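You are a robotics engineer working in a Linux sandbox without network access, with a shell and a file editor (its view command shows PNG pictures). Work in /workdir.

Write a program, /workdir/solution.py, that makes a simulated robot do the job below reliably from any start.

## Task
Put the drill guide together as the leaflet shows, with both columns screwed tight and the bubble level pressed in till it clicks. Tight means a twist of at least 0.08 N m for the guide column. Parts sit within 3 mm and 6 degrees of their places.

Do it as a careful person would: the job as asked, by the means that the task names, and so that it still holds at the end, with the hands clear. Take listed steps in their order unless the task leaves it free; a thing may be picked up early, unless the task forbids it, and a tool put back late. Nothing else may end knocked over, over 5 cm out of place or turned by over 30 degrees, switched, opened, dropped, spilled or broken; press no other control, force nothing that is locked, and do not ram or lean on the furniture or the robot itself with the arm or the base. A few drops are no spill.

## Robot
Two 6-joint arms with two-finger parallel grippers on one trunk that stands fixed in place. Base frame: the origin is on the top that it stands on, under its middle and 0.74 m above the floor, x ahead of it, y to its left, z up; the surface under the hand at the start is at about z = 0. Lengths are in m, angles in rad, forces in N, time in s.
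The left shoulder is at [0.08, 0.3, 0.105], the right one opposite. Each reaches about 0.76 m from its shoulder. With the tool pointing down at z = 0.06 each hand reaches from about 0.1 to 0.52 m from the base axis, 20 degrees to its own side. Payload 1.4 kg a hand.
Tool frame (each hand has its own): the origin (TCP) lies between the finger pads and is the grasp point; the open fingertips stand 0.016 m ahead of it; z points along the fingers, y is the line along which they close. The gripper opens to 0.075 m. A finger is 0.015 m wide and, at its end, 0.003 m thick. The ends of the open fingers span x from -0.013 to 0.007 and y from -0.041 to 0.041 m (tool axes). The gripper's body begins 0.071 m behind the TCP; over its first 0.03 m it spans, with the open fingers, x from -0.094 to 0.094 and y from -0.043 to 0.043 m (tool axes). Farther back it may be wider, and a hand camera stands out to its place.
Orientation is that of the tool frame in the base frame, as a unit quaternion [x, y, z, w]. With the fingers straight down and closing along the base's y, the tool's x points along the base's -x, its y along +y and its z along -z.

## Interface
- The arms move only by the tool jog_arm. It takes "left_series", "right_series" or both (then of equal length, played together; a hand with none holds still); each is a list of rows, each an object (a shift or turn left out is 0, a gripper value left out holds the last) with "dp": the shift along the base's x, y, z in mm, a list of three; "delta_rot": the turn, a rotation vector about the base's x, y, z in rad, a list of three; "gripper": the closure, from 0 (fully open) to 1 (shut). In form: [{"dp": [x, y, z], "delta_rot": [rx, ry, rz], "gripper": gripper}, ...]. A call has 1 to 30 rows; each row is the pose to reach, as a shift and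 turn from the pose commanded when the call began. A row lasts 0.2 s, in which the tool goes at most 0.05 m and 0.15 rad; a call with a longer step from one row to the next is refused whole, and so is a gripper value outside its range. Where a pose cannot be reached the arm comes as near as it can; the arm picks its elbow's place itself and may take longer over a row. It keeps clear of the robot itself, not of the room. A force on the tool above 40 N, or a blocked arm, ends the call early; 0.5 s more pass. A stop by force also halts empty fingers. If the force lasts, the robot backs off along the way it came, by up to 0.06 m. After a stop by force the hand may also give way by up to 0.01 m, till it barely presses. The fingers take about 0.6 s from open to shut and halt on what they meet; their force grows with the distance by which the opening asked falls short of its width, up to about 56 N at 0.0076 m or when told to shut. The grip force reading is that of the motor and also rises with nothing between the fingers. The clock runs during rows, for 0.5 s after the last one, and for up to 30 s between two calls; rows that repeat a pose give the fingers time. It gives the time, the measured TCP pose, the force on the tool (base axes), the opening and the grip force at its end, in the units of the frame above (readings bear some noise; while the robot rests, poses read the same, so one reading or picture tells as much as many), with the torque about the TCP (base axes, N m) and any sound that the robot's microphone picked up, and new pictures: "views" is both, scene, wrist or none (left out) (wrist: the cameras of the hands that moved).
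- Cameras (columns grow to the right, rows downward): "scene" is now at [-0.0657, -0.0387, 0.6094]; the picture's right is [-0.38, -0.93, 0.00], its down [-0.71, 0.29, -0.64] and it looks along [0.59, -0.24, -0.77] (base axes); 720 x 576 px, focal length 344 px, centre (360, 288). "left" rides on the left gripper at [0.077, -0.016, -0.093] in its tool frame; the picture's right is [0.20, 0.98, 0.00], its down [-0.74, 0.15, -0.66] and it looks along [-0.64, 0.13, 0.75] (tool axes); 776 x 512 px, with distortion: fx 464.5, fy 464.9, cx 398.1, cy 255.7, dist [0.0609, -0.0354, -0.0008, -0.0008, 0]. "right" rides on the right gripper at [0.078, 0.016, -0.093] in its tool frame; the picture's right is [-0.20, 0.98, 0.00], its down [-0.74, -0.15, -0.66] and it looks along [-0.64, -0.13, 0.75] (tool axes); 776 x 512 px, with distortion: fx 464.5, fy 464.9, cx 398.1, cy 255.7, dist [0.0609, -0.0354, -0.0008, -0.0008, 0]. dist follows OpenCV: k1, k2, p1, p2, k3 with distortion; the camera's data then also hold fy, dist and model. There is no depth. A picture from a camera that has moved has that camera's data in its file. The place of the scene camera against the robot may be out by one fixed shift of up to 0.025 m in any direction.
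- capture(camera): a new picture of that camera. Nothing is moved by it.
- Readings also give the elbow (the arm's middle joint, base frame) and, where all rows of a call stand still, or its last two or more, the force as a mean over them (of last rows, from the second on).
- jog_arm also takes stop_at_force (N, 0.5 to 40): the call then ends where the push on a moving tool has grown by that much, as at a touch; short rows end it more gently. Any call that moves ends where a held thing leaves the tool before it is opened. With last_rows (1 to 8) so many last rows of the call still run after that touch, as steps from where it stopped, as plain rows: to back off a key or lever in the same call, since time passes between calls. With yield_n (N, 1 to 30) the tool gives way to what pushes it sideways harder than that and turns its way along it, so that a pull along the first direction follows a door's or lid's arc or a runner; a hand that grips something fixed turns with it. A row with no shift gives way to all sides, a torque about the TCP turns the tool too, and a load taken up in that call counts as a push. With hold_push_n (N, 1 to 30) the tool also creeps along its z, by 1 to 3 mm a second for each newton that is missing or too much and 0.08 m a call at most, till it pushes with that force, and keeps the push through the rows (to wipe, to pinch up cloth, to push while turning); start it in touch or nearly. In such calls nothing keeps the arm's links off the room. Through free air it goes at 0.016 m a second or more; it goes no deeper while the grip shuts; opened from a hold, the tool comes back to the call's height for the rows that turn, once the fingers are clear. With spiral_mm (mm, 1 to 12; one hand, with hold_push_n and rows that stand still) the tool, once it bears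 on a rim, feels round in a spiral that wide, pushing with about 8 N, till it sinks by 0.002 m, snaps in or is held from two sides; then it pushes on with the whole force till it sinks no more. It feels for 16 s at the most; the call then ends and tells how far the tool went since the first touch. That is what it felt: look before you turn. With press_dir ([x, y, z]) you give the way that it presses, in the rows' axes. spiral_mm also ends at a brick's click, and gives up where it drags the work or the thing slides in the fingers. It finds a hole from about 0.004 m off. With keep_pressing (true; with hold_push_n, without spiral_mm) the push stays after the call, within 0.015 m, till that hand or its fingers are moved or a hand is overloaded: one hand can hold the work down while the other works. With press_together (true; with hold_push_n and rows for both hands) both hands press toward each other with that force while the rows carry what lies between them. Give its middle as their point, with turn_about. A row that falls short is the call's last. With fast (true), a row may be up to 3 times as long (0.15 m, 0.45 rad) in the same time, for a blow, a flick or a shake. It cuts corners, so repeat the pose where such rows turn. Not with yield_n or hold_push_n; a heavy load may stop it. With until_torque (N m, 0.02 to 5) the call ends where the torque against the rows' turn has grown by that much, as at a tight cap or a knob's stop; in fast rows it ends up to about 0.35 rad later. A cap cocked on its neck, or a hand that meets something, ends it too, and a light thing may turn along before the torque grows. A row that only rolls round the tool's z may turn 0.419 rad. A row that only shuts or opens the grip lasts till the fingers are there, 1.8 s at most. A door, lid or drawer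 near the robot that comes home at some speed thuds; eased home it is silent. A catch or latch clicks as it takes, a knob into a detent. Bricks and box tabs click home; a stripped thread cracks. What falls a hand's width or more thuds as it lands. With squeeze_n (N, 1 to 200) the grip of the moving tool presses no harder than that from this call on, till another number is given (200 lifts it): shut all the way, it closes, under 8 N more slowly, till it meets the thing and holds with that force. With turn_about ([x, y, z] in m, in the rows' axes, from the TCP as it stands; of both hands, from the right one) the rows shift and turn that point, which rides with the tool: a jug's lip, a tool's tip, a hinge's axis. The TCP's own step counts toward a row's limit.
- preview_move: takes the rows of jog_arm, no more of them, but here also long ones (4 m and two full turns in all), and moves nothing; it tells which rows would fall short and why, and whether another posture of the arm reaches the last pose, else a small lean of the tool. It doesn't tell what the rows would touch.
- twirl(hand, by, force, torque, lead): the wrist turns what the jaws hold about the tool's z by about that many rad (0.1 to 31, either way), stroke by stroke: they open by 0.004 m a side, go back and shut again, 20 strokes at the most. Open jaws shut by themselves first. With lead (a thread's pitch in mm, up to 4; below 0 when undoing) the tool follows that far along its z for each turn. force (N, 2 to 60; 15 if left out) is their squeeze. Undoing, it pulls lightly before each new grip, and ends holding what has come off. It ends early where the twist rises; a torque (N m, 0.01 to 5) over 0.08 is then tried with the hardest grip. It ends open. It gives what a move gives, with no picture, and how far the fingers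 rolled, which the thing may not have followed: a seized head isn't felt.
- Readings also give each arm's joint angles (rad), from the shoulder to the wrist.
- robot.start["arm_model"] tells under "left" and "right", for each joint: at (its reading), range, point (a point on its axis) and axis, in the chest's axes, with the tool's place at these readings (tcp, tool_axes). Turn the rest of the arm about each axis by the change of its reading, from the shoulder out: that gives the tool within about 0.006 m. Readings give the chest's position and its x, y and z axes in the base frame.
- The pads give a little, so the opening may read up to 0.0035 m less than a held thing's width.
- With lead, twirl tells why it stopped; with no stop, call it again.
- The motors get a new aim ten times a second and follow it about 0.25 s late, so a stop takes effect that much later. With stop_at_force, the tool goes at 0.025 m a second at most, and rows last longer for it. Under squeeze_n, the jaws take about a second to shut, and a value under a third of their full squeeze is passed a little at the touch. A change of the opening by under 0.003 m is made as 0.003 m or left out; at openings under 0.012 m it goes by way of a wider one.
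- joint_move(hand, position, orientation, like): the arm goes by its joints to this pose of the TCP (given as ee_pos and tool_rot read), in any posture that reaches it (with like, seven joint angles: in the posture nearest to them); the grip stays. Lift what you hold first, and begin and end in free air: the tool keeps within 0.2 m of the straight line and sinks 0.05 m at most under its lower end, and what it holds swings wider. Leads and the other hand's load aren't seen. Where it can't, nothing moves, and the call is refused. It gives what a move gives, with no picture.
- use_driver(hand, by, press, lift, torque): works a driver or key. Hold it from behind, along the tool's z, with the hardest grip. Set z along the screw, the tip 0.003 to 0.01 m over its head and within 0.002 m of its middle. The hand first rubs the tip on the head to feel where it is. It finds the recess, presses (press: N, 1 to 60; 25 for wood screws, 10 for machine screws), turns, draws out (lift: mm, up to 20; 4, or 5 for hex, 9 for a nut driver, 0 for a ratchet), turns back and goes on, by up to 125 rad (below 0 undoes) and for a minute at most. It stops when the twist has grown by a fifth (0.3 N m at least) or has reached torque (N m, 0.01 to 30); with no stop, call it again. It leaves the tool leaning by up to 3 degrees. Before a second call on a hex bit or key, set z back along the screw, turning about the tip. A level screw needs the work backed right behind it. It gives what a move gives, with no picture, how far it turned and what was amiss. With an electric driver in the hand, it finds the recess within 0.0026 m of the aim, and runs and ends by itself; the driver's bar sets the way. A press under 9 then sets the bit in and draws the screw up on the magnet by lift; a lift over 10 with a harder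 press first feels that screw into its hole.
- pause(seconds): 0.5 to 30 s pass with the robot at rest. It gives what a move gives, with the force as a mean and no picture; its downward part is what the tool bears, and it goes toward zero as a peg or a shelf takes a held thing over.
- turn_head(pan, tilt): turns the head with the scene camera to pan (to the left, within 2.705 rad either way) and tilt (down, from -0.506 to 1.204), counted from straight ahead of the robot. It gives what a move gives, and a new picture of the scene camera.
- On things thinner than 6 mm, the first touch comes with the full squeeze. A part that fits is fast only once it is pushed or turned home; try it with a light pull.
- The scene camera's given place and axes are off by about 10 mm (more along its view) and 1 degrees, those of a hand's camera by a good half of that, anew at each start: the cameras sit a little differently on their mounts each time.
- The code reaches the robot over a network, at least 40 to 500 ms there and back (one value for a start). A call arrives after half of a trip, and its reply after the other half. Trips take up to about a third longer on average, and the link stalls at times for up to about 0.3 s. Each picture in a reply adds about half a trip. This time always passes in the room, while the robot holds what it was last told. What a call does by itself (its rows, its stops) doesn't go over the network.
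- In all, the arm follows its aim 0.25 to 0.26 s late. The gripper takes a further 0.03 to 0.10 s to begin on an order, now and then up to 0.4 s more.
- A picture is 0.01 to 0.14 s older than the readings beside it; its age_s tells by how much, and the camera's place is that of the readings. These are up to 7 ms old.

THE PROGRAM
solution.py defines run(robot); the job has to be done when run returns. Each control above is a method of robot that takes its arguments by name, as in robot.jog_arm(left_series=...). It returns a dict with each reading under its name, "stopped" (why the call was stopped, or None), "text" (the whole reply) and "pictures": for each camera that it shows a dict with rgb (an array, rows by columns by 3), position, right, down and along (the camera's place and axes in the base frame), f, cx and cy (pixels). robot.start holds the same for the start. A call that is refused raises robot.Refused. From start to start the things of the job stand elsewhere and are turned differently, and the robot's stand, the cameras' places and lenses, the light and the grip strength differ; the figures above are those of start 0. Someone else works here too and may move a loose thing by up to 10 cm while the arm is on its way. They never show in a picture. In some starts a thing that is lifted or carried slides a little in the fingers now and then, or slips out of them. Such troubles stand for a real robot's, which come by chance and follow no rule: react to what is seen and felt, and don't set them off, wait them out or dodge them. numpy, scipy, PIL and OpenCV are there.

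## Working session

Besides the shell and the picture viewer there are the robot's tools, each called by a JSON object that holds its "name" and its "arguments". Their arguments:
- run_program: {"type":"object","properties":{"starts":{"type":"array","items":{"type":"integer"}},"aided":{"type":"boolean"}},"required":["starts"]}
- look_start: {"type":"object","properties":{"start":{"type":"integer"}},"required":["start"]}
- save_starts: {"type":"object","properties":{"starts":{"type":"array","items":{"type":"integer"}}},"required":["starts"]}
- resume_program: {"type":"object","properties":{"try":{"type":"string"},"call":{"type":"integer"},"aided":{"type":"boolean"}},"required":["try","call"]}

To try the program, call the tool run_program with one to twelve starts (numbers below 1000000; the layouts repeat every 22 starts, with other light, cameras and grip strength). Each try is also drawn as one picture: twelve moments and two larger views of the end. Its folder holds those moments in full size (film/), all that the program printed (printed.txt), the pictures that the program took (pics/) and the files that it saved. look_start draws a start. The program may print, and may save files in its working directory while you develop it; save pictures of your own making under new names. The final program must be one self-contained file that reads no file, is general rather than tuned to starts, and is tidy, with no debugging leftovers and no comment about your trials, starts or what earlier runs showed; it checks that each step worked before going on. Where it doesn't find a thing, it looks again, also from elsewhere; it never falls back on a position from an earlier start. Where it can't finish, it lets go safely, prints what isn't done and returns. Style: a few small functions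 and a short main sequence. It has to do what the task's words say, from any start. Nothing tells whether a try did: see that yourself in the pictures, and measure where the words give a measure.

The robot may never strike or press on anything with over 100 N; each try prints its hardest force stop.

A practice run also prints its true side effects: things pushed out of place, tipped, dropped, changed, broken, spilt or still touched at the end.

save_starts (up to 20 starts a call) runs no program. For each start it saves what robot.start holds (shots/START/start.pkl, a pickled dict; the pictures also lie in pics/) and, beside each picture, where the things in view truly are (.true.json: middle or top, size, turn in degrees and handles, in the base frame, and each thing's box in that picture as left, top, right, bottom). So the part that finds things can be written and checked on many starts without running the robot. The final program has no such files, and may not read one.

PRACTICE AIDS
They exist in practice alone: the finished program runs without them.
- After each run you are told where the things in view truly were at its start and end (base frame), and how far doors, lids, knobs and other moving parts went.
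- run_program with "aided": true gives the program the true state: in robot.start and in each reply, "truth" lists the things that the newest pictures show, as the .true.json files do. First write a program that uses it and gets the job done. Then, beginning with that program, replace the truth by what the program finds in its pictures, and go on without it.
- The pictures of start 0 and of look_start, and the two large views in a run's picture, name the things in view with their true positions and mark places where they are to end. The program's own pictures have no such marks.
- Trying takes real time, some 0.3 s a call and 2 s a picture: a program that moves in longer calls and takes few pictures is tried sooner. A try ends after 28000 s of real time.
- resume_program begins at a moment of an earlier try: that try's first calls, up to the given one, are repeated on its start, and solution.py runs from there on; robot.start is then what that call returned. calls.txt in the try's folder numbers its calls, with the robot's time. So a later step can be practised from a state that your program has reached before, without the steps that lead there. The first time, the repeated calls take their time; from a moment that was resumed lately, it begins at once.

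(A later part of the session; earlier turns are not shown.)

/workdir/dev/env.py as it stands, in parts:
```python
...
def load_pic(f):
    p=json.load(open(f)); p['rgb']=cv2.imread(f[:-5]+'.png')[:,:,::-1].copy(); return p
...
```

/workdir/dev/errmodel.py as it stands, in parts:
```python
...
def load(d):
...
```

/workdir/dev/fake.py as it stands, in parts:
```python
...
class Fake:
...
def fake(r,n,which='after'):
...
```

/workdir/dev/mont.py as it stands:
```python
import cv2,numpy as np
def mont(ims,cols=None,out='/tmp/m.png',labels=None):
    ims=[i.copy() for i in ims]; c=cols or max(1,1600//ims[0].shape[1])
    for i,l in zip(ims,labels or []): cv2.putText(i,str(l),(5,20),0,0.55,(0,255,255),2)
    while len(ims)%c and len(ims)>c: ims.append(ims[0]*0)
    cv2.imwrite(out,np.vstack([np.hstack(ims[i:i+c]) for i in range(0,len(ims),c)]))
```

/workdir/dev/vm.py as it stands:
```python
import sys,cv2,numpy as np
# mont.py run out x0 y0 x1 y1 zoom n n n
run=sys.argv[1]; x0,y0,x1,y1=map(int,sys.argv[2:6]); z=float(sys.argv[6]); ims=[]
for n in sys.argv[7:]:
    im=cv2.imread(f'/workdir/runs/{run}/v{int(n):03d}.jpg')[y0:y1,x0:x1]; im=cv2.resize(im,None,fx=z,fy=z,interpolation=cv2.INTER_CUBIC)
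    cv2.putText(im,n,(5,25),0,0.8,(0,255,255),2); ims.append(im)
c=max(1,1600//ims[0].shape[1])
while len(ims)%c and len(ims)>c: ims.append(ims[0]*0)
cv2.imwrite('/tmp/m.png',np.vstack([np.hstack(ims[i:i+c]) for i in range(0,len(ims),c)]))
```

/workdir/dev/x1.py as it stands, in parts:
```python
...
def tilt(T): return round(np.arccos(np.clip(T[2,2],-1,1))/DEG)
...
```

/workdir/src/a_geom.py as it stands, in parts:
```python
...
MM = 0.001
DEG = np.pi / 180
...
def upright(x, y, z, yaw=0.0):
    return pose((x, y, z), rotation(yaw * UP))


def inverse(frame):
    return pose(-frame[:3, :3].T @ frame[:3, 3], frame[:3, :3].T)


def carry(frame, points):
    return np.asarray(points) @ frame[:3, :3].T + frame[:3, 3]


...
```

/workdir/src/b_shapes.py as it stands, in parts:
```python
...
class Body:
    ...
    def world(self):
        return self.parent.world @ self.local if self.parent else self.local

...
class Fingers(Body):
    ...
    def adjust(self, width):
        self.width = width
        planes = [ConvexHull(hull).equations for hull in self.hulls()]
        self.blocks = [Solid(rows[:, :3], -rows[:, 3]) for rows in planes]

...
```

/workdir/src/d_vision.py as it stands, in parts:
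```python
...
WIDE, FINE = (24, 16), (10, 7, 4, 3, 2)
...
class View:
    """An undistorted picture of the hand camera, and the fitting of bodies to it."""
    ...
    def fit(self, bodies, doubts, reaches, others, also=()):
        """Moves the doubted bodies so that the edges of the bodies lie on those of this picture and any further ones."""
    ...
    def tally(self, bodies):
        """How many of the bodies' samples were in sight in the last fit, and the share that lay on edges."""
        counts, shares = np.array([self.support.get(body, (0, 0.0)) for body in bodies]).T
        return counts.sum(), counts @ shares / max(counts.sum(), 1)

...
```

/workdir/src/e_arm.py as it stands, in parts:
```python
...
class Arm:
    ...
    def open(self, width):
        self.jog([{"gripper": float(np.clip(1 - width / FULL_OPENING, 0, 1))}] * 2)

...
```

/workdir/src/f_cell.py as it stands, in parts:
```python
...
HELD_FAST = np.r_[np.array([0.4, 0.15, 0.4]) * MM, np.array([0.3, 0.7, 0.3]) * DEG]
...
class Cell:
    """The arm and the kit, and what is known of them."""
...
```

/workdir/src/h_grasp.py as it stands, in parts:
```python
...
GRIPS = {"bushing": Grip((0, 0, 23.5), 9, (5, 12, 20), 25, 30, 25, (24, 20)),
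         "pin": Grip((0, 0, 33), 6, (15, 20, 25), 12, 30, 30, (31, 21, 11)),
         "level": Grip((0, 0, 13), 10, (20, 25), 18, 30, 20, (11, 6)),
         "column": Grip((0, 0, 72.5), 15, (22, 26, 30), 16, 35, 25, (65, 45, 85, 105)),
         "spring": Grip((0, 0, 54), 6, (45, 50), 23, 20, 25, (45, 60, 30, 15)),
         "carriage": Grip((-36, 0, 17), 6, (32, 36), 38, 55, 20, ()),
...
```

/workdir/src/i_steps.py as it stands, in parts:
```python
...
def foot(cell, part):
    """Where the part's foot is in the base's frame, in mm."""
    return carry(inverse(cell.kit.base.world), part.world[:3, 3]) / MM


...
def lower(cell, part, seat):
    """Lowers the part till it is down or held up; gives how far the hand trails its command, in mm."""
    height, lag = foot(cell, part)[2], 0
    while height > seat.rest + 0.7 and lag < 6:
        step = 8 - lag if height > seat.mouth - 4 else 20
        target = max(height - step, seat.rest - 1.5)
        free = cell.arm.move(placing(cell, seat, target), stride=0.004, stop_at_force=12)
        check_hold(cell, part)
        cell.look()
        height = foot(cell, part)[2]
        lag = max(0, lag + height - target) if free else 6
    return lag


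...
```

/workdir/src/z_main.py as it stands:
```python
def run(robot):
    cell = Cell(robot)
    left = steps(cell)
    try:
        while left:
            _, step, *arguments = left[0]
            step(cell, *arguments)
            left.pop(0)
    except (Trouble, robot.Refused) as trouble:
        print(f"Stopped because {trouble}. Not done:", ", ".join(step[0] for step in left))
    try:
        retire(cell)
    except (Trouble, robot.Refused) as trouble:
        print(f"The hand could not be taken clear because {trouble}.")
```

```bash
cd /workdir && python - <<'EOF'
import pickle
L=pickle.load(open('runs/024_start2/log.pkl','rb'))
e=[e for e in L if e['n']==23][-1]
for t in e['truth']: print({k:v for k,v in t.items() if k not in('box',)})
print(len(L),[x['n'] for x in L[:12]])
EOF
ls runs/024_start2/pics | head; ls runs/024_start2/pics | wc -l; du -sh runs; df -h /workdir | tail -1; cat dev/fake.py
```

```text
{'name': 'drill guide base', 'centre': [0.405, -0.112, 0.033], 'size': [0.15, 0.1, 0.042], 'yaw': 0.0, 'tilt': 0, 'foot_top_z': [0.012, 0.054]}
{'name': 'guide bushing', 'centre': [0.405, -0.112, 0.041], 'size': [0.025, 0.025, 0.027], 'yaw': -10.0, 'tilt': 0, 'foot_top_z': [0.027, 0.054]}
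{'name': 'fence pin', 'centre': [0.428, -0.077, 0.065], 'size': [0.012, 0.012, 0.042], 'yaw': -10.0, 'tilt': 1, 'foot_top_z': [0.044, 0.086]}
{'name': 'return spring', 'centre': [0.217, -0.14, 0.047], 'size': [0.023, 0.023, 0.07], 'yaw': 0.0, 'tilt': 0, 'foot_top_z': [0.012, 0.082]}
{'name': 'return spring', 'centre': [0.282, -0.14, 0.047], 'size': [0.023, 0.023, 0.07], 'yaw': 0.0, 'tilt': 0, 'foot_top_z': [0.012, 0.082]}
{'name': 'guide carriage', 'centre': [0.585, -0.153, 0.024], 'size': [0.132, 0.038, 0.024], 'yaw': 0.0, 'tilt': 0, 'foot_top_z': [0.012, 0.036]}
{'name': 'drill spindle', 'centre': [0.604, -0.073, 0.079], 'size': [0.028, 0.028, 0.126], 'yaw': 0.0, 'tilt': 1, 'foot_top_z': [0.016, 0.142]}
{'name': 'guide column', 'centre': [0.254, -0.077, 0.087], 'size': [0.016, 0.016, 0.15], 'yaw': 0.0, 'tilt': 0, 'foot_top_z': [0.012, 0.162]}
{'name': 'drill guide parts board', 'centre': [0.405, -0.142, 0.013], 'size': [0.5, 0.22, 0.026], 'yaw': 0.0, 'tilt': 0, 'foot_top_z': [0.0, 0.026]}
{'name': 'bit stand', 'centre': [0.604, -0.073, 0.043], 'size': [0.052, 0.052, 0.062], 'yaw': 0.0, 'tilt': 0, 'foot_top_z': [0.012, 0.074]}
{'name': 'drill guide leaflet', 'centre': [0.505, 0.168, 0.133], 'size': [0.42, 0.193, 0.265], 'yaw': 18.0, 'tilt': 0, 'foot_top_z': [0.0, 0.265]}
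{'name': 'battery parts board', 'centre': [0.466, 0.091, -0.188], 'size': [0.8, 0.29, 0.03], 'yaw': 0.0, 'tilt': 0, 'foot_top_z': [-0.203, -0.173]}
{'name': 'circuit board', 'centre': [0.631, 0.006, -0.173], 'size': [0.112, 0.049, 0.018], 'yaw': 0.0, 'tilt': 0, 'foot_top_z': [-0.182, -0.164]}
{'name': 'pack bottom shell', 'centre': [0.466, 0.121, -0.183], 'size': [0.119, 0.055, 0.015], 'yaw': 0.0, 'tilt': 0, 'foot_top_z': [-0.191, -0.176]}
{'name': 'contact carrier', 'centre': [0.631, 0.186, -0.176], 'size': [0.112, 0.048, 0.03], 'yaw': 0.0, 'tilt': 0, 'foot_top_z': [-0.191, -0.161]}
{'name': 'motor stand', 'centre': [0.466, 0.106, -0.278], 'size': [0.144, 0.11, 0.089], 'yaw': 0.0, 'tilt': 0, 'foot_top_z': [-0.323, -0.234]}
327 [3, 4, 5, 6, 7, 8, 9, 10, 11, 12, 13, 14]
000_left.json
000_left.png
000_right.json
000_right.png
000_scene.json
000_scene.png
002_right.json
002_right.png
004_right.json
004_right.png
664
4.9G	runs
/dev/vda        252G  6.4G   75G   8% /
# a cell without a robot, in the state of a logged picture
exec(open('/workdir/dev/env.py').read())
class Fake:
    class Refused(Exception): pass
    def __init__(s,no): s.start=load_start(no%22)
    def preview_move(s,**k): return {'text':''}
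def fake(r,n,which='after'):
    e=[e for e in pickle.load(open(run_dir(r)+'/log.pkl','rb')) if e['n']<=n][-1]
    c=Cell(Fake(int(run_dir(r).split('start')[-1]))); al=c.kit.all+[c.arm.tool,c.arm.camera,c.pads]
    for b,(nm,par,loc) in zip(al,e[which]):
        b.parent=al[par] if par is not None else None; b.local=loc
        if b.parent is c.pads: c.held=b
    c.grasp=c.pads.local; c.arm.read,c.arm.angles=e['read'],e['q']; c.arm.fingers.adjust(e['w'])
    if 'linkage' in e: c.arm.linkage.__dict__.update(e['linkage']); c.kit.bodies=[c.kit.all[k] for k in e['known']] if 'strays' not in e else c.kit.bodies; c.lost=([b for k,b in enumerate(c.kit.all) if k not in e['known']]+[None])[0]; [setattr(c.kit.all[k],'stray',True) for k in e.get('strays',[])]
    c.arm.learn(False)
    fs=pics_of(r); c.arm.picture=lambda: View(load_pic(fs[n]),c.arm.camera,c.arm.fingers)
    return c,e
```

```bash
cd /workdir && cat > dev/rw.py <<'EOF'
# replay of in-hand tracking: rw.py run [names] ; one line per held stretch
exec(open('/workdir/dev/fake.py').read())
if os.path.exists('/tmp/patch.py'): exec(open('/tmp/patch.py').read())
names=sys.argv[2].split(',') if len(sys.argv)>2 else list(GRIPS); verbose=len(sys.argv)>3
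for d in sorted(glob.glob(f'/workdir/runs/{sys.argv[1]}*')):
    r=os.path.basename(d); L=pickle.load(open(d+'/log.pkl','rb')); fs=[f for f in sorted(glob.glob(d+'/pics/*_right.json'))]
    c=Cell(Fake(int(d.split('start')[-1]))); al=c.kit.all+[c.arm.tool,c.arm.camera,c.pads]
    prev=None; base=None; rows=[]; lastz=0
    def flush():
        global rows
        if rows:
            a=np.array([x[1:] for x in rows]); print(r[4:],rows[0][0],f'pics {int(a[0,0])}-{int(a[-1,0])}','err med',np.round(np.median(a[:,1:4],0),1),'max',np.round(np.abs(a[:,1:4]).max(0),1),'dtilt max',np.round(np.abs(a[:,4]).max()),'slid',[int(n) for n in a[a[:,5]>0,0]],'share',np.round(a[:,6].min(),2))
        rows=[]
    for e in L:
        for b,(nm,par,loc) in zip(al,e['after']): b.parent=al[par] if par is not None else None; b.local=loc
        held=[b for b in al if b.parent is c.pads]; held=held[0] if held else None
        T=e['truth'] or []; T=T.get('things',[]) if isinstance(T,dict) else T
        base=([t for t in T if t['name']=='drill guide base']+[base])[0]
        z=c.arm.tool.world[2,3]; rose=z-lastz>0.004; lastz=z
        if held is not prev: flush(); c.grasp=e['before'][-1][2]
        prev=held
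        if not held or held.name not in names: continue
        c.held=held; c.arm.fingers.adjust(e['w']); v=View(load_pic(fs[e['n']]),c.arm.camera,c.arm.fingers)
        g=c.grasp; wide=e['tag'] in('lift','recover') or rose and e['tag']=='insert'
        c.watch(v,wide)
        mid=carry(inverse(c.kit.base.world),held.middle)/MM
        tt=[t for t in T if ' '+held.name in t['name']]
        if not tt or not base: continue
        B=upright(base['centre'][0],base['centre'][1],0.012,base['yaw']*DEG)
        t=min(tt,key=lambda t:np.linalg.norm(carry(inverse(B),t['centre'])/MM-mid)); err=mid-carry(inverse(B),t['centre'])/MM
        near=np.linalg.norm(mid[:2])<70
        row=(held.name,e['n'],*(err*(1 if near else (0,0,1))),tilt(held.world) - t['tilt'] if 0 else np.arccos(min(1,held.world[2,2]))/DEG-t['tilt'],g is not c.grasp,v.tally([held])[1])
        rows.append(row)
        if verbose: print('   ',e['n'],'W' if wide else ' ',np.round(foot(c,held),1),np.round(err,1),'tilt',round(np.arccos(min(1,held.world[2,2]))/DEG),t['tilt'],np.round(v.tally([held]),2),'SLID'*(g is not c.grasp))
    flush()
EOF
cat > /tmp/patch.py <<'EOF'
def watch(self, view, wide):
    self.pads.local = self.grasp
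    view.fit([self.held], {self.pads: HELD_FAST}, FINE, self.kit.bodies)
Cell.watch=watch
EOF
time python dev/rw.py 024 pin,bushing,level
```

```text
start1 bushing pics 10-19 err med [ 0.2 -0.4  0.4] max [0.4 0.6 0.9] dtilt max 0.0 slid [] share 0.69
start1 pin pics 26-98 err med [0.2 0.3 1. ] max [1.  1.4 2.5] dtilt max 5.0 slid [] share 0.21
start1 pin pics 105-111 err med [ 0.4  2.3 12. ] max [ 1.4  3.6 12.5] dtilt max 8.0 slid [] share 0.22
start1 pin pics 118-170 err med [ 0.9  3.5 -1.8] max [3.3 8.1 7.3] dtilt max 30.0 slid [] share 0.0
start1 level pics 177-182 err med [ 0.6  1.3 -0.2] max [0.9 2.  0.6] dtilt max 1.0 slid [] share 0.0
start11 bushing pics 10-18 err med [ 0.   0.3 -0.1] max [0.4 0.8 0.4] dtilt max 2.0 slid [] share 0.66
start11 pin pics 25-35 err med [0.  0.2 0.8] max [0.6 0.5 1.1] dtilt max 1.0 slid [] share 0.69
start11 pin pics 42-47 err med [-0.1  0.   0.2] max [0.7 0.4 0.8] dtilt max 1.0 slid [] share 0.75
start11 level pics 54-61 err med [0.1 0.2 0. ] max [0.4 0.6 0.7] dtilt max 1.0 slid [] share 0.52
start13 bushing pics 10-17 err med [0.  0.2 0.4] max [0.6 0.4 0.6] dtilt max 1.0 slid [] share 0.65
start13 pin pics 24-28 err med [0.2 0.  0.4] max [0.3 0.3 0.9] dtilt max 1.0 slid [] share 0.67
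start13 pin pics 35-39 err med [0.  0.  0.4] max [0.4 0.3 1. ] dtilt max 0.0 slid [] share 0.6
start13 level pics 46-49 err med [-0.5 -0.2  0.3] max [0.6 0.3 1. ] dtilt max 1.0 slid [] share 0.4
start15 bushing pics 10-10 err med [0.  0.  0.1] max [0.  0.  0.1] dtilt max 0.0 slid [] share 0.84
start15 bushing pics 32-40 err med [ 0.   0.  -0.6] max [0.  0.  0.7] dtilt max 2.0 slid [] share 0.02
start15 bushing pics 54-143 err med [1.  3.3 0.4] max [2.3 4.5 4.3] dtilt max 11.0 slid [] share 0.0
start15 bushing pics 150-154 err med [0.1 0.2 0.2] max [0.5 0.8 0.7] dtilt max 1.0 slid [] share 0.08
start15 pin pics 161-178 err med [-0.   0.3  0.4] max [0.7 0.6 0.8] dtilt max 1.0 slid [] share 0.02
start15 pin pics 185-195 err med [-0.2  0.3  0.5] max [0.4 0.7 1.1] dtilt max 1.0 slid [] share 0.62
start15 level pics 202-205 err med [ 0.4  0.9 -0.3] max [0.7 1.6 0.6] dtilt max 1.0 slid [] share 0.0
start16 bushing pics 10-15 err med [0.  0.6 0.6] max [0.8 0.9 1. ] dtilt max 0.0 slid [] share 0.77
start16 pin pics 22-27 err med [0.2 0.2 0.2] max [0.6 0.7 0.5] dtilt max 1.0 slid [] share 0.5
start16 pin pics 34-38 err med [0.  0.7 0.3] max [0.5 1.  0.7] dtilt max 0.0 slid [] share 0.71
start16 level pics 45-53 err med [-0.3  0.5  0.6] max [0.9 0.6 1.1] dtilt max 1.0 slid [] share 0.52
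start2 bushing pics 10-14 err med [ 0.2 -0.3  0.4] max [0.8 0.9 0.9] dtilt max 0.0 slid [] share 0.77
start2 pin pics 21-103 err med [ 0.4 -0.2  0.3] max [1.  1.  0.7] dtilt max 1.0 slid [] share 0.5
start2 pin pics 114-119 err med [ 0.   0.  -0.2] max [0.  0.  0.4] dtilt max 2.0 slid [] share 0.85
start2 pin pics 126-131 err med [0.1 1.2 0. ] max [0.7 1.6 0.5] dtilt max 1.0 slid [] share 0.91
start2 pin pics 138-147 err med [0.3 0.2 0.2] max [0.7 0.7 0.7] dtilt max 1.0 slid [] share 0.53
start2 level pics 154-157 err med [-0.   0.   0.8] max [0.2 0.6 1. ] dtilt max 1.0 slid [] share 0.35
start20 bushing pics 10-16 err med [-0.4 -0.1  0.6] max [0.9 0.4 1. ] dtilt max 1.0 slid [] share 0.76
start20 pin pics 23-99 err med [ 1.   3.6 -1.6] max [2.7 4.7 2.5] dtilt max 14.0 slid [] share 0.12
start20 pin pics 106-168 err med [ 2.6  5.  -2.8] max [ 5.1 12.2  7.4] dtilt max 33.0 slid [] share 0.0
start20 pin pics 175-180 err med [0.2 0.2 0.3] max [0.6 0.4 0.8] dtilt max 1.0 slid [] share 0.1
start20 level pics 187-193 err med [ 0.4  0.6 -0.1] max [0.8 1.1 0.9] dtilt max 1.0 slid [] share 0.1
start7 bushing pics 10-19 err med [-0.1 -0.6  0.2] max [0.5 1.1 1. ] dtilt max 1.0 slid [] share 0.78
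start7 pin pics 26-30 err med [-0.8 -0.   0.4] max [1.2 0.4 1.1] dtilt max 0.0 slid [] share 0.72
start7 pin pics 37-73 err med [-0.2 -0.3  0.3] max [1.1 1.1 1. ] dtilt max 1.0 slid [] share 0.64
start7 level pics 80-88 err med [-0.5 -0.4  0.6] max [0.7 1.  0.9] dtilt max 1.0 slid [] share 0.55
real	0m26.767s
user	0m27.450s
sys	0m2.764s
```

```bash
cd /workdir && python dev/rw.py 024_start1/ pin v 2>&1 | head -0; python dev/rw.py 024_start20 pin v | head -24; sed -n '80,125p' runs/024_start20/trace.txt | grep -v '^  pic' | sed -E 's/dr\[[^]]*\]//; s/gf[0-9.]+//; s/stop_at_force=12/SF/; s/ence pin \[ 242. -178.   33.\] y-2.0 t0//' | cut -c1-150
```

```text
    23 W [-114.8  -89.6   49.1] [ 0.3 -0.6  0.2] tilt 0 0 [41.    0.98] 
    24 W [22.9 32.6 50.6] [-0.9 -0.1  0.7] tilt 0 1 [41.    0.95] 
    25   [25.  36.6 32.3] [-0.6  0.7  0.4] tilt 0 1 [41.    0.56] 
    26   [24.6 35.5 33.7] [-1.1  0.8  0.8] tilt 1 1 [41.    0.66] 
    27   [23.  34.3 34.1] [-0.6  0.8  0.2] tilt 1 2 [41.    0.56] 
    28   [22.3 33.4 30.3] [-0.4  0.2  0.4] tilt 2 2 [41.    0.85] 
    29   [22.3 33.6 30.6] [-1.   0.5  0.6] tilt 4 3 [41.    0.98] 
    30 W [22.9 34.  39.4] [-0.2  0.   1.4] tilt 3 3 [41.    0.66] 
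    31   [21.3 36.3 39. ] [-0.9 -0.2  2. ] tilt 5 4 [41.    0.73] 
    32   [23.1 36.2 39.7] [-0.4  0.5  1.7] tilt 5 5 [41.    0.68] 
    33   [23.7 35.5 40.2] [-0.9  0.7  1.2] tilt 5 5 [41.    0.68] 
    34   [23.2 35.4 40.7] [-1.   0.3  0.5] tilt 9 9 [43.    0.93] 
    35   [24.6 38.8 40.5] [-1.3 -0.1  0.9] tilt 15 15 [43.    0.84] 
    36   [25.4 39.4 40.4] [-0.8  0.1  0.6] tilt 16 16 [43.    0.84] 
    37   [26.6 39.8 35. ] [-0.7 -0.   2.1] tilt 18 17 [41.    0.39] 
    38   [26.2 38.7 31.4] [-0.7 -0.1  1.8] tilt 15 14 [41.    0.41] 
    39 W [24.9 38.4 40. ] [-0.7 -0.2  1.5] tilt 14 13 [41.    0.44] 
    40   [24.5 37.3 34.1] [-1.3  0.1  1.6] tilt 13 13 [41.    0.29] 
    41   [24.  39.  34.2] [-0.8 -0.4  1.7] tilt 13 13 [41.    0.63] 
    42   [24.3 39.1 31.4] [-0.5  0.6  1.9] tilt 14 13 [41.    0.73] 
    43 W [24.7 39.  44.5] [-1.  -0.3  1.1] tilt 13 13 [43.    0.88] 
    44   [23.6 33.3 31.9] [-1.2  0.6  1.9] tilt 5 5 [41.    0.73] 
    45   [23.6 33.2 31.8] [-1.1 -0.2  1.9] tilt 5 4 [41.    0.73] 
    46   [23.8 33.6 32.1] [-0.9  0.1  2.1] tilt 5 4 [41.    0.71] 
  [54] t76 n3 dp[ 0.  0. 20.]   -> [ 289.2 -179.1  100. ] F[ 0.6 -0.6 -1.8] M[ 0.03 -0.01 -0.01] w11.0 
     held [-114.8  -89.6   49.1] t 0   | ence pin [ 290. -178.   82.] y-2.0 t0
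      yaw 0.98 -10.0
   route [array([ 414., -126.,  160.]), array([431., -60.,  99.])] cpu 0.1
  [56] t80 n7 dp[124.2  53.   60.2]   -> [ 413.7 -126.2  159.6] F[-2.9 -0.3 -1.8] M[-0.01  0.02 -0.03] w11.0 
  [57] t81 n5 dp[ 19.5  65.2 -60.8]   -> [432.5 -62.5 101.6] F[-2.3 -2.2 -1. ] M[0.01 0.05 0.03] w11.0 
     held [22.9 32.6 50.6] t 0   | ence pin [433. -61.  83.] y-11.0 t1
== insert pin [24 36]
  [59] t84 n4 dp[  1.    3.1 -17.5]   -> [434.7 -58.4  83.8] F[4.7 2.7 1.3] M[-0.01  0.04  0.05] w11.0 
     REFIT pads [-1.3 -0.2  1.3  0.4 -1.6 -0.1] [41.    0.56] [39.    0.87]
     held [26.3 38.7 31.3] t 1 SLID  | ence pin [435. -58.  65.] y-11.0 t1
  [61] t86 n2 dp[-1.3 -1.3  1.3]   -> [434.2 -59.5  84.9] F[-2.9 -1.4 -1.3] M[ 0.03 -0.01  0.01] w11.0 
     held [25.8 37.7 32.7] t 1   | ence pin [435. -59.  66.] y-12.0 t1
  [63] t88 n2 dp[-1.  -0.7  0.3]   -> [432.4 -60.3  85.1] F[-3.2 -1.5 -1.2] M[0.06 0.   0.02] w11.0 
     held [24.1 36.2 33. ] t 0   | ence pin [433. -60.  67.] y-12.0 t2
  [65] t90 n3 dp[-0.1 -0.2 -8. ]  SF -> [431.6 -61.   80.5] F[1.7 1.2 7.9] M[-0.01  0.1   0.02] w11.0 
     REFIT pads [-1.4 -0.   1.5 -0.   5.7  0. ] [39.    0.64] [39.    0.87]
     held [23.1 34.6 28.3] t 5 SLID  | ence pin [432. -60.  63.] y-11.0 t2
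  [67] t93 n5 dp[-0.2 -2.2 -5. ]  SF -> [430.9 -64.2  79.4] F[-4.2 -3.  12.3] M[-0.13  0.01 -0.05] w11.0 
     held [23.3 34.9 28.7] t 0   | ence pin [432. -62.  63.] y-11.0 t3
  [69] t96 n5 dp[ 0.1  0.1 18.4]   -> [431.9 -63.7  90.4] F[-3.1 -2.  -1.7] M[ 0.   -0.02 -0.01] w11.0 
     REFIT pads [ 2.5 -0.   6.8 -0.3  1.6  0.1] [42.    0.74] [53.    0.91]
     held [23.1 34.  30.2] t 2 SLID  | ence pin [432. -61.  71.] y-11.0 t3
  [71] t98 n2 dp[-0.   0.3  1.3]   -> [430.7 -63.1  90.4] F[ 1.6  0.8 -1. ] M[0.02 0.   0.01] w11.0 
     held [21.6 36.6 30. ] t 1   | ence pin [431. -59.  70.] y-11.0 t4
  [73] t100 n2 dp[ 1.2 -0.8  1.2]   -> [432.1 -63.9  91. ] F[ 3.   2.3 -0.1] M[-0.02  0.   -0.01] w11.0 
     held [23.5 36.7 30.7] t 0   | ence pin [432. -60.  71.] y-11.0 t5
  [75] t102 n2 dp[ 0.3 -0.4  0.7]   -> [432.8 -64.5  91.5] F[ 1.   1.2 -0.4] M[ 0.    0.03 -0.01] w11.0 
     REFIT pads [ 0.   0.1  0.  -0.5  6.7  0.3] [53.    0.68] [53.    0.81]
     held [22.5 32.6 31.4] t 7 SLID  | ence pin [433. -61.  72.] y-11.0 t5
  [77] t105 n3 dp[-0.6 -1.  -0.1]   -> [431.1 -66.1  92.1] F[2.5 1.8 0.5] M[-0.02  0.02 -0.02] w11.0 
     REFIT pads [-0.2  0.1 -0.1 -0.2  5.4  0.1] [53.    0.57] [54.    0.74]
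     held [21.3 30.8 32.8] t 8 SLID  | ence pin [432. -62.  73.] y-11.0 t9
  [79] t107 n3 dp[ 0.1 -0.4 -1.2]   -> [431.7 -66.3  91.2] F[4.3 2.2 0.7] M[-0.06  0.02 -0.01] w11.0 Exception ignored on flushing sys.stdout:
BrokenPipeError: [Errno 32] Broken pipe
```

```bash
cd /workdir && python dev/rw.py 024_start15 bushing v | sed -n '1,40p'; python dev/vm.py 024_start15 230 130 560 450 1.2 31 32 38 39 40 41 42 51 52 53 54 55 56 57 58 59
```

```text
    10 W [-217.   -88.9   55.5] [ 1.  -0.9  0.1] tilt 0 0 [68.    0.84] 
start15 bushing pics 10-10 err med [0.  0.  0.1] max [0.  0.  0.1] dtilt max 0.0 slid [] share 0.84
    32 W [-118.6  -66.3   34.8] [ 0.4 -0.6 -0.2] tilt 73 75 [62.    0.05] 
    33 W [-52.9 -98.   32.6] [ 0.8 -0.4 -0.4] tilt 90 92 [62.    0.02] 
    34 W [-51.1 -99.7  19.3] [ 0.6 -1.  -0.6] tilt 90 92 [62.    0.02] 
    35 W [ -51.3 -100.1   18.4] [ 0.5 -1.4 -0.6] tilt 90 92 [62.    0.03] 
    36 W [ -51.2 -100.1   18.4] [ 0.6 -1.4 -0.6] tilt 90 92 [62.    0.03] 
    37 W [ -49.2 -100.6   19.2] [ 0.5 -0.9 -0.7] tilt 90 92 [62.    0.03] 
    38 W [ -49.6 -101.    18.4] [ 1.2 -1.3 -0.6] tilt 90 92 [62.    0.05] 
    39 W [ -49.6 -101.    18.4] [ 1.1 -1.3 -0.6] tilt 90 92 [62.    0.05] 
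    40 W [ -50.6 -101.    12.6] [ 1.2 -1.4 -0.3] tilt 90 91 [62.    0.19] 
start15 bushing pics 32-40 err med [ 0.   0.  -0.6] max [0.  0.  0.7] dtilt max 2.0 slid [] share 0.02
    54 W [-49.6 -98.5  53.3] [ 0.9 -2.8 -1.2] tilt 75 75 [74.    0.04] 
    55 W [-5.6 -1.  48. ] [1.2 0.9 0.6] tilt 4 5 [74.    0.16] 
    56   [-2.9 -1.3 34.4] [0.6 1.7 1. ] tilt 5 5 [74.    0.16] 
    57   [-1.3 -3.7 32.9] [1.3 1.3 0.5] tilt 4 5 [74.    0.16] 
    58   [ 0.1 -3.1 31.2] [1.5 1.8 0.7] tilt 5 5 [74.    0.16] 
    59 W [-0.3 -3.7 39.8] [1.2 1.4 0.3] tilt 5 4 [73.    0.15] 
    60   [-0.9 -3.9 36.4] [0.6 1.2 1. ] tilt 4 4 [74.    0.16] 
    61   [-1.5 -3.7 34. ] [1.1 1.4 0.6] tilt 4 4 [74.    0.15] 
    62   [-1.6 -3.5 33.9] [1.  1.6 0.5] tilt 4 4 [74.    0.16] 
    63   [-1.2 -2.9 31. ] [1.3 2.1 0.6] tilt 5 3 [74.    0.18] 
    64   [-0.9 -2.  30.5] [1.5 1.8 0.1] tilt 5 2 [74.    0.04] 
    65 W [-1.3 -3.8 41.2] [ 1.3  2.2 -0.2] tilt 4 1 [74.    0.01] 
    66   [ 2.1  7.7 35.9] [ 0.5  2.3 -0.6] tilt 6 3 [74.    0.14] 
    67   [ 3.   8.9 30.2] [1.3 3.3 0.7] tilt 7 4 [69.    0.03] 
    68   [ 3.3  9.2 30.1] [1.6 3.5 0.6] tilt 8 5 [65.    0.32] 
    69 W [-0.3  6.3 39.3] [ 1.1  2.8 -0.2] tilt 7 3 [74.    0.03] 
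    70   [ 2.2  5.4 33.6] [0.6 3.  0.2] tilt 6 3 [74.  0.] 
    71   [ 3.4  5.1 33.7] [0.7 3.7 0.2] tilt 7 3 [74.    0.05] 
    72   [ 2.8  4.5 32.7] [1.1 3.1 0.2] tilt 7 3 [74.    0.08] 
    73   [ 2.6  4.1 30.5] [1.  2.5 1. ] tilt 7 4 [74.    0.16] 
    74   [ 2.7  5.  29.5] [ 1.   3.2 -0.1] tilt 8 4 [61.    0.34] 
    75 W [ 0.6  4.3 39.4] [ 0.9  2.9 -0.1] tilt 7 3 [74.    0.77] 
    76   [ 5.1  5.6 34. ] [0.4 3.2 0.5] tilt 7 3 [74.    0.76] 
    77   [ 4.2  6.6 32.8] [0.5 3.1 0.3] tilt 7 3 [74.    0.66] 
    78   [ 3.1  7.5 32.7] [0.4 3.9 0.2] tilt 7 3 [74.    0.47] 
    79   [ 3.8  7.  32.3] [1.1 3.5 0.8] tilt 7 3 [74.    0.53] 
    80   [ 4.2  5.8 32.7] [0.5 3.3 0.2] tilt 7 3 [74.    0.49] 
    81   [ 3.7  5.  32.9] [1.1 3.6 0.4] tilt 7 3 [74.    0.43] 
```

View /tmp/m.png

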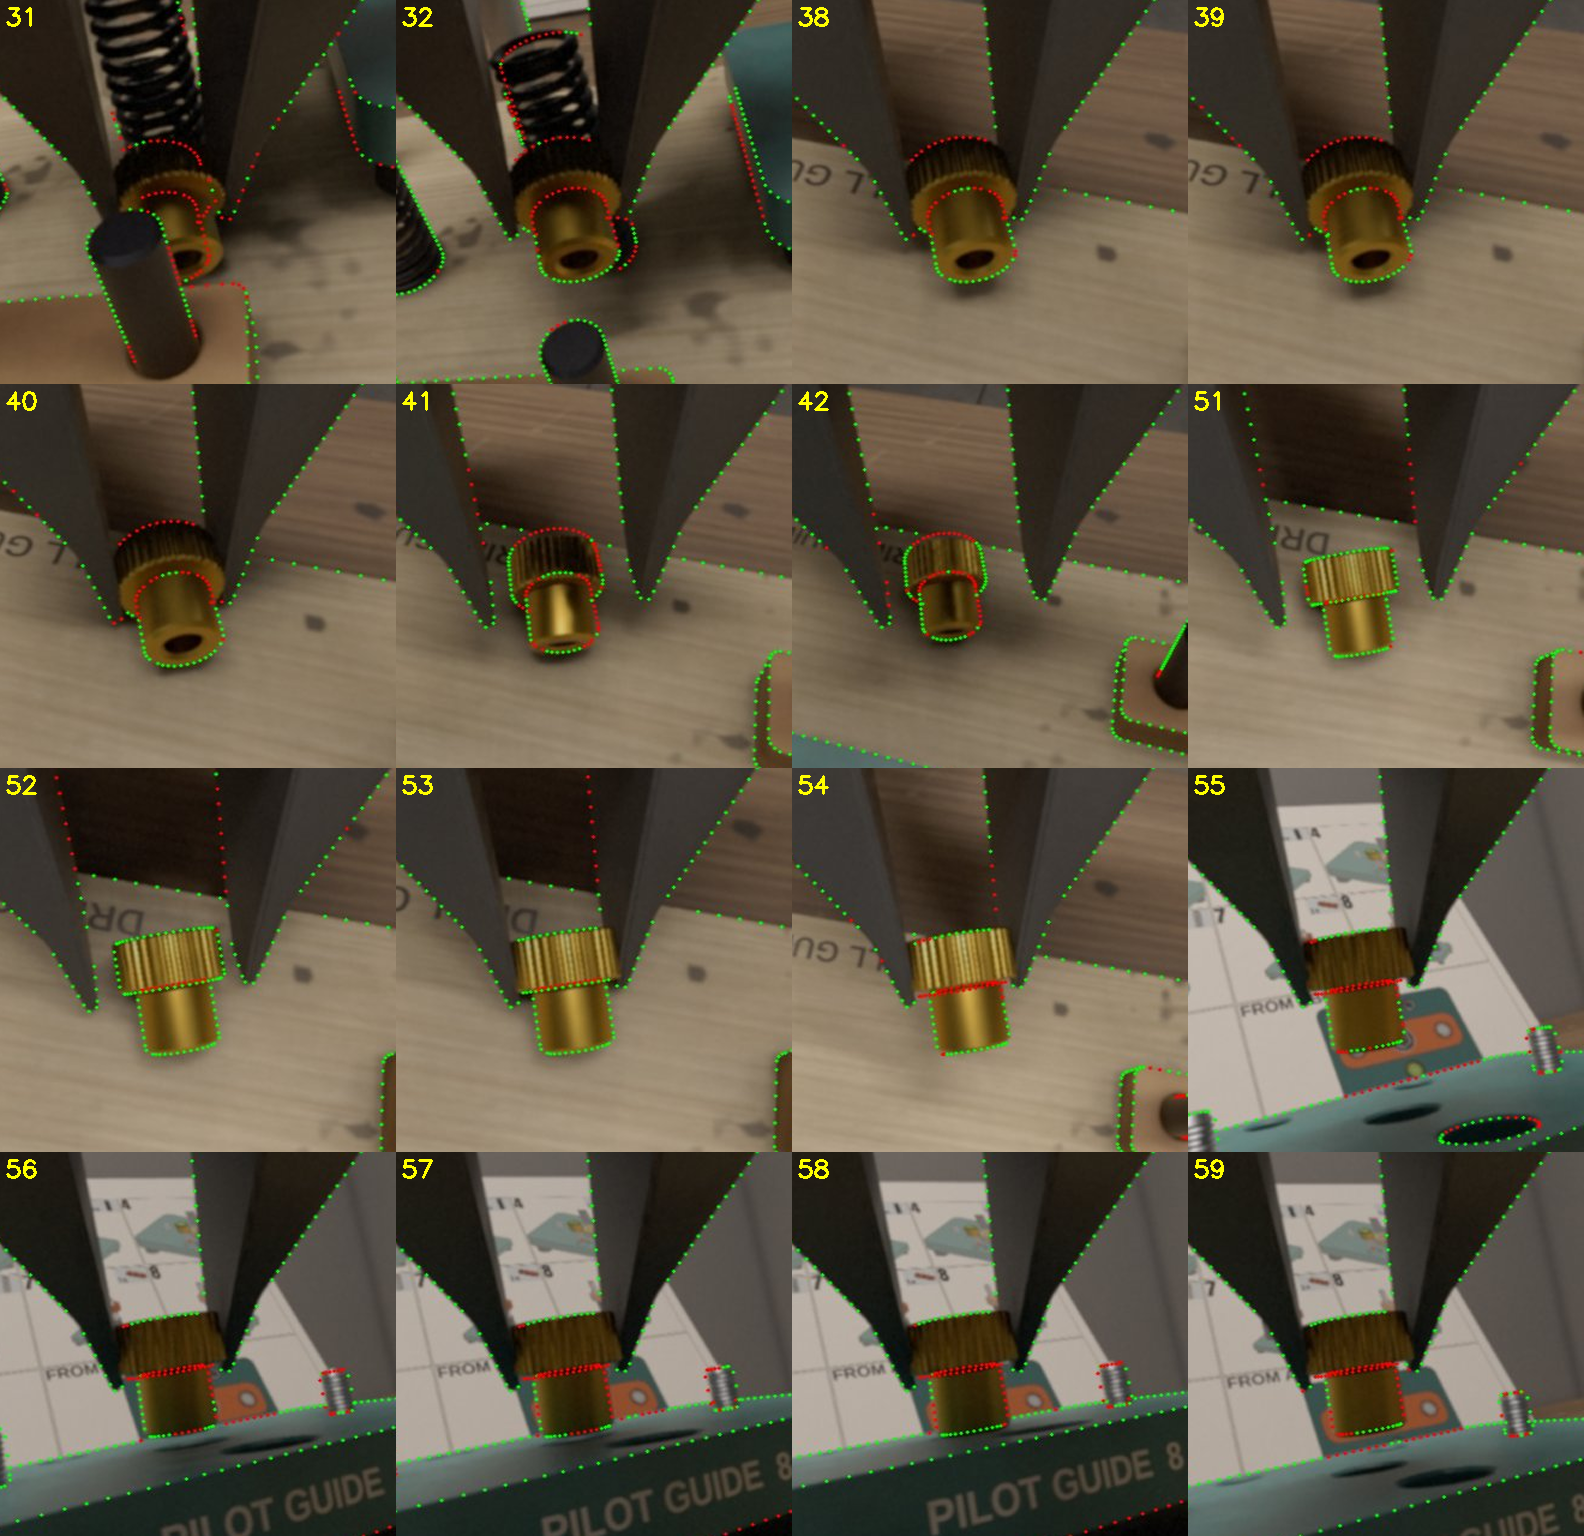

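```bash
cd /workdir && sed -i "s#fs=\[f for f in sorted(glob.glob(d+'/pics/\*_right.json'))\]#fs=pics_of(r)#" dev/rw.py && sed -i "s#def pics_of(r): .*#def pics_of(r): return sorted(glob.glob(run_dir(r)+'/pics/*_right.json'),key=lambda f:int(os.path.basename(f).split('_')[0]))#; s#def run_dir(r): .*#def run_dir(r): return sorted(glob.glob(f'/workdir/runs/{r}*'),key=len)[0]#" dev/env.py && python dev/rw.py 024 column,spring,carriage,spindle; grep -E '  pic(3[2-6]|5[4-7]) ' runs/024_start15/trace.txt | cut -c1-220; ls runs/024_start15/pics/*_right.json | wc -l
```

```text
start1 carriage pics 191-195 err med [ 0.   0.  -0.3] max [0.  0.  1.1] dtilt max 1.0 slid [] share 0.78
start1 column pics 202-209 err med [-0.  -1.   0.9] max [0.8 1.7 1.6] dtilt max 1.0 slid [] share 0.9
start1 column pics 237-243 err med [-0.1  0.6  2.7] max [0.6 0.9 3. ] dtilt max 1.0 slid [] share 0.81
start1 spring pics 271-284 err med [ 0.  -1.   2.3] max [3.  1.7 4.1] dtilt max 1.0 slid [] share 0.75
start1 spring pics 291-306 err med [-0.1 -0.5  0.7] max [0.9 3.  3.6] dtilt max 1.0 slid [] share 0.86
start1 carriage pics 313-323 err med [0.  0.4 0.6] max [1.4 0.9 1.4] dtilt max 0.0 slid [] share 0.85
start1 spindle pics 330-449 err med [1.  1.3 0.1] max [3.2 4.5 5.9] dtilt max 5.0 slid [] share 0.77
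start11 carriage pics 76-79 err med [ 0.   0.  -0.2] max [0.  0.  0.6] dtilt max 0.0 slid [] share 0.91
start11 column pics 86-93 err med [-1.  -2.1  1.2] max [1.6 2.4 1.8] dtilt max 1.0 slid [] share 0.88
start11 column pics 121-125 err med [ 0.  -0.   0.5] max [0.5 0.8 0.8] dtilt max 1.0 slid [] share 0.86
start11 spring pics 153-166 err med [-0.6 -0.5  1.2] max [3.4 1.9 4.2] dtilt max 1.0 slid [] share 0.74
start11 spring pics 173-187 err med [-1.1 -1.  -0.1] max [1.7 2.3 0.9] dtilt max 1.0 slid [] share 0.9
start11 carriage pics 194-203 err med [ 0.1 -0.1  0.7] max [0.5 0.5 1.1] dtilt max 1.0 slid [] share 0.87
start11 spindle pics 210-222 err med [-0.2  0.  -0.2] max [1.4 1.  1.2] dtilt max 1.0 slid [] share 0.82
start13 carriage pics 58-65 err med [ 0.   0.  -0.5] max [0. 0. 1.] dtilt max 1.0 slid [] share 0.8
start13 column pics 72-78 err med [-0.1 -0.2  0.2] max [0.6 1.  0.9] dtilt max 1.0 slid [] share 0.91
start13 column pics 106-110 err med [-0.4  0.6  0.7] max [1.  0.9 1.2] dtilt max 0.0 slid [] share 0.86
start13 spring pics 138-153 err med [0.  0.3 2.3] max [1.  1.5 3.4] dtilt max 1.0 slid [] share 0.71
start13 spring pics 160-173 err med [-0.7  0.   0.9] max [1.6 1.2 4.4] dtilt max 1.0 slid [] share 0.89
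start13 carriage pics 180-195 err med [0.  0.6 1. ] max [0.9 1.4 2.3] dtilt max 1.0 slid [] share 0.79
start13 spindle pics 211-226 err med [-0.1  0.2  0.3] max [1.5 2.3 6.3] dtilt max 1.0 slid [] share 0.81
start15 carriage pics 214-218 err med [ 0.   0.  -0.1] max [0.  0.  0.7] dtilt max 0.0 slid [] share 0.85
start15 column pics 225-232 err med [-0.3 -0.1  0.3] max [0.7 0.9 1.8] dtilt max 1.0 slid [] share 0.84
start15 column pics 260-263 err med [-0.6 -0.   0.5] max [1.  0.2 1.2] dtilt max 1.0 slid [] share 0.88
start15 spring pics 291-307 err med [0.  0.  3.8] max [3.8 1.2 6.5] dtilt max 1.0 slid [] share 0.58
start15 spring pics 314-328 err med [-0.1  0.1  0.1] max [0.6 0.8 2. ] dtilt max 1.0 slid [] share 0.82
start15 carriage pics 335-346 err med [-0.   0.8  0.6] max [0.5 1.1 1. ] dtilt max 0.0 slid [] share 0.86
start15 spindle pics 353-368 err med [0.2 1.  0. ] max [0.9 1.6 1.1] dtilt max 1.0 slid [] share 0.86
start16 carriage pics 62-68 err med [ 0.   0.  -0.3] max [0.  0.  0.6] dtilt max 1.0 slid [] share 0.78
start16 column pics 75-82 err med [-0.4 -0.9  0.7] max [0.9 1.6 1.7] dtilt max 1.0 slid [] share 0.92
start16 column pics 111-117 err med [-0.6 -0.2  0.7] max [1.2 0.6 1.9] dtilt max 1.0 slid [] share 0.83
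start16 spring pics 145-161 err med [-0.3 -1.6  1.9] max [2.1 2.4 4.4] dtilt max 1.0 slid [] share 0.77
start16 spring pics 168-178 err med [0.1 0.1 0.7] max [0.6 0.6 4. ] dtilt max 1.0 slid [] share 0.88
start16 carriage pics 185-194 err med [-0.1 -0.2  0.8] max [0.7 1.  1.8] dtilt max 1.0 slid [] share 0.87
start16 spindle pics 201-215 err med [ 0.1 -0.2  0.1] max [0.9 1.3 5.6] dtilt max 1.0 slid [] share 0.84
start2 carriage pics 166-170 err med [ 0.   0.  -0.3] max [0.  0.  0.8] dtilt max 1.0 slid [] share 0.88
start2 column pics 177-182 err med [-0.5 -1.3  1.2] max [0.7 1.5 1.4] dtilt max 1.0 slid [] share 0.8
start2 column pics 210-223 err med [ 0.1  1.3 20.1] max [ 0.5  1.9 21.3] dtilt max 1.0 slid [] share 0.73
start2 spring pics 251-263 err med [-1.5 -0.   2.5] max [2.7 0.7 4.2] dtilt max 1.0 slid [] share 0.78
start2 spring pics 270-284 err med [-1.2  0.4  0. ] max [2.  1.  2.8] dtilt max 1.0 slid [] share 0.86
start2 carriage pics 291-305 err med [-0.3  0.   1.2] max [1.6 0.7 2.2] dtilt max 1.0 slid [] share 0.88
start2 spindle pics 312-326 err med [-0.4  1.2  0.1] max [1.  3.  0.9] dtilt max 1.0 slid [] share 0.86
start20 carriage pics 202-205 err med [ 0.   0.  -0.2] max [0.  0.  0.3] dtilt max 1.0 slid [] share 0.87
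start20 column pics 212-217 err med [-0.1 -0.9  0.7] max [0.3 1.2 1.7] dtilt max 1.0 slid [] share 0.84
start20 column pics 245-251 err med [-0.3  0.3  0.8] max [0.7 0.6 1.2] dtilt max 1.0 slid [] share 0.89
start20 spring pics 279-293 err med [-0.6 -0.1  2.4] max [1.4 0.7 4.4] dtilt max 1.0 slid [] share 0.82
start20 spring pics 300-313 err med [-0.8  0.1  0.4] max [1.2 2.1 3.5] dtilt max 1.0 slid [] share 0.77
start20 carriage pics 320-331 err med [-0.7  0.3  1. ] max [1.1 0.5 2.1] dtilt max 1.0 slid [] share 0.81
start20 spindle pics 338-361 err med [0.  0.  1.9] max [0.  0.  9.3] dtilt max 3.0 slid [] share 0.67
start7 carriage pics 97-104 err med [ 0.   0.  -0.4] max [0.  0.  0.8] dtilt max 1.0 slid [] share 0.79
start7 column pics 111-114 err med [-1.  -0.9  0.1] max [1.4 1.3 0.5] dtilt max 1.0 slid [] share 0.84
start7 column pics 142-148 err med [-0.1 -1.4  0.3] max [0.4 1.6 0.7] dtilt max 1.0 slid [] share 0.89
start7 spring pics 176-190 err med [-0.1 -1.4  3.6] max [2.1 2.5 5. ] dtilt max 1.0 slid [] share 0.69
start7 spring pics 197-209 err med [-0.4 -0.3 -0.2] max [0.9 1.1 2. ] dtilt max 0.0 slid [] share 0.91
start7 carriage pics 216-228 err med [0.  0.  0.9] max [0.7 0.4 1.6] dtilt max 1.0 slid [] share 0.85
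start7 spindle pics 235-249 err med [-0.6 -1.1 -0.1] max [1.4 1.6 0.6] dtilt max 1.0 slid [] share 0.84
  pic32 lift tcp[ 282.8 -161.4   59.2] off[ 2.7 -3.1 -0.7] fix[-0.4  1.3 -0.9] boar80/0.99 base178/0.81 pin55/0.75 pin50/0.94 colu36/0.78 colu37/1.00 spri38/0.26 spri87/0.98 bush62/0.39
  pic33 lift tcp[ 361.2 -229.9   51.1] off[3.9 2.3 0.4] fix[-1.8  2.3  1.6] boar76/0.99 pin55/0.82 bush62/0.48
  pic34 lift tcp[ 363.  -231.4   37.9] off[3.5 1.8 0.9] fix[-0.5 -0.6  0.6] boar71/0.99 pin55/0.84 bush62/0.45
  pic35 lift tcp[ 363.  -231.7   36.9] off[3.6 1.9 0.5] fix[ 0.   0.1 -0.4] boar69/0.97 pin55/0.84 bush62/0.48
  pic36 lift tcp[ 363.  -231.7   37. ] off[3.6 1.9 0.6] fix[ 0.1 -0.   0. ] boar69/0.99 pin55/0.85 bush62/0.47
  pic54 lift tcp[ 363.8 -231.1   76.8] off[5.8 1.4 0.7] fix[ 0.4 -0.5 -1. ] boar169/0.83 base36/0.61 pin54/0.69 pin55/0.64 bush74/0.78
  pic55 lift tcp[ 395.9 -119.    84.7] off[-0.8  0.2 -2.7] fix[-3.5 -1.1 -1.2] base226/0.75 carr21/0.81 stan62/0.61 spin124/0.69 bush74/0.66
  pic56 insert tcp[ 397.4 -119.9   71.1] off[-2.   1.4 -3.1] fix[-1.4  1.2 -0.3] base228/0.66 carr30/0.80 stan57/0.70 spin123/0.76 bush75/0.41
  pic57 insert tcp[ 398.4 -122.6   69.7] off[-2.4  0.8 -3.1] fix[-0.4 -0.6 -0. ] base232/0.71 carr35/0.69 stan57/0.74 spin122/0.76 bush75/0.36
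372
```

```bash
cd /workdir && python dev/rw.py 024_start16 spindle v;  python dev/rw.py 024_start20 spindle v | head -12; python dev/rw.py 024_start2 column v | sed -n '8,16p'; for s in 2 7 11 13 15 16 20; do grep -A40 '^#### step spindle' runs/024_start$s/trace.txt | grep -oE ' w[0-9.]+ ' | uniq | tr -d '\n'; echo; done
```

```text
    201 W [196.4  33.1  92.4] [ 5.  -3.8  5.6] tilt 0 0 [88.    0.84] 
    202 W [ -15.7 -105.5  104.1] [ 0.5  0.2 -0.6] tilt 1 1 [88.    0.88] 
    203 W [ -3.7   2.1 140.8] [-0.1 -0.5  0.1] tilt 1 1 [89.    0.92] 
    204   [  0.4  -1.6 125.4] [-0.3 -1.  -0.3] tilt 1 1 [89.    0.85] 
    205   [  0.8  -1.9 126.9] [-0.1 -1.3  0.2] tilt 1 1 [89.    0.89] 
    206   [ -0.7  -0.7 126.5] [ 0.4 -0.6 -0.3] tilt 0 0 [89.    0.85] 
    207   [  1.1  -0.  128. ] [-0.2 -0.1  0.2] tilt 0 0 [89.    0.88] 
    208   [  0.2  -1.1 126.6] [ 0.3 -0.8 -0.1] tilt 0 0 [89.    0.85] 
    209   [  0.7  -1.1 127. ] [-0.4 -0.7  0.2] tilt 0 0 [89.    0.88] 
    210   [ -0.8   1.  118.4] [ 0.1 -1.   0.6] tilt 0 0 [89.    0.84] 
    211   [ 1.   2.3 98.8] [0.3 0.5 1. ] tilt 1 1 [89.    0.85] 
    212   [ 1.4  0.3 80. ] [0.8 0.4 1.3] tilt 1 1 [89.    0.88] 
    213   [-0.6 -1.2 59.5] [ 0.4 -0.2 -0.2] tilt 1 1 [67.    0.94] 
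    214   [-0.3 -0.3 38.7] [ 0.9  0.3 -0. ] tilt 1 0 [45.    0.93] 
    215   [ 0.4  0.2 33.5] [ 0.3  0.2 -0.2] tilt 0 0 [24.    0.88] 
start16 spindle pics 201-215 err med [ 0.1 -0.2  0.1] max [0.9 1.3 5.6] dtilt max 1.0 slid [] share 0.84
    338 W [194.   32.1  83.4] [ 1.  -4.5  0.6] tilt 2 0 [109.     0.73] 
    339 W [126.7 -14.1  71.9] [ 0.2 -3.4 -0.1] tilt 4 3 [109.     0.68] 
    340 W [129.7 -11.8 153.2] [-1.9 -2.3 -0.8] tilt 4 3 [109.     0.72] 
    341 W [ 54.3 -84.1  88.1] [-2.   0.6  1.4] tilt 1 0 [109.     0.74] 
    342 W [ 53.9 -82.4 150.4] [-3.   2.1  0.6] tilt 1 1 [109.     0.67] 
    343 W [-43.9 -93.1 120.9] [-0.1  1.1  1. ] tilt 4 2 [109.     0.76] 
    344 W [-42.3 -90.9 152.2] [0.4 0.2 1.3] tilt 4 2 [109.     0.72] 
    345 W [ -49.6 -104.8   69.6] [-0.6 -0.2  1.6] tilt 5 3 [109.     0.81] 
    346 W [ -49.3 -104.2  153.6] [-0.8  0.6  5.7] tilt 4 3 [109.     0.77] 
    347 W [ -27.6 -130.7  117.4] [0.8 0.1 2.4] tilt 5 3 [109.     0.77] 
    348 W [ -26.7 -129.9  148.4] [ 0.8 -0.4  4.4] tilt 5 3 [109.     0.75] 
    349 W [ -44.4 -104.2  148.5] [0.3 0.1 6.6] tilt 5 3 [109.     0.81] 
    210 W [-225.3   33.1   63.4] [ 1.3  2.  17.5] tilt 1 0 [72.    0.93] 
    211 W [-50.3  -0.1  62.5] [-0.1  0.9 19.6] tilt 0 1 [72.    0.81] 
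    212   [-47.9   0.9  54.5] [-0.1  0.8 19.6] tilt 0 0 [71.   0.8] 
    213   [-46.9   2.7  54.3] [ 0.1  1.1 19.3] tilt 1 0 [71.    0.73] 
    214 W [-48.8   0.8  65.2] [-0.1  1.1 19.3] tilt 1 0 [71.    0.76] 
    215   [-47.8 -17.8  67.1] [ 0.1  1.9 19.2] tilt 0 0 [70.    0.96] 
    216   [-48.9 -18.6  59. ] [ 0.2  1.9 19.1] tilt 0 1 [70.  1.] 
    217   [-47.1 -16.7  50.7] [ 0.5  1.2 20.7] tilt 1 0 [72.    0.85] 
    218   [-47.  -16.6  50.5] [ 0.2  1.4 20.6] tilt 1 0 [70.  1.] 
 w35.8  w18.8 
 w35.9  w18.7 
 w35.9  w16.7 
 w35.9  w18.9  w0.0  w35.9  w59.9 
 w35.9  w18.7 
 w35.9  w18.5 
 w35.8  w16.6 
```

```bash
cd /workdir && python dev/vm.py 024_start1 130 60 660 512 1 329 351 352 359 362 363
```

```text
(no output)
```

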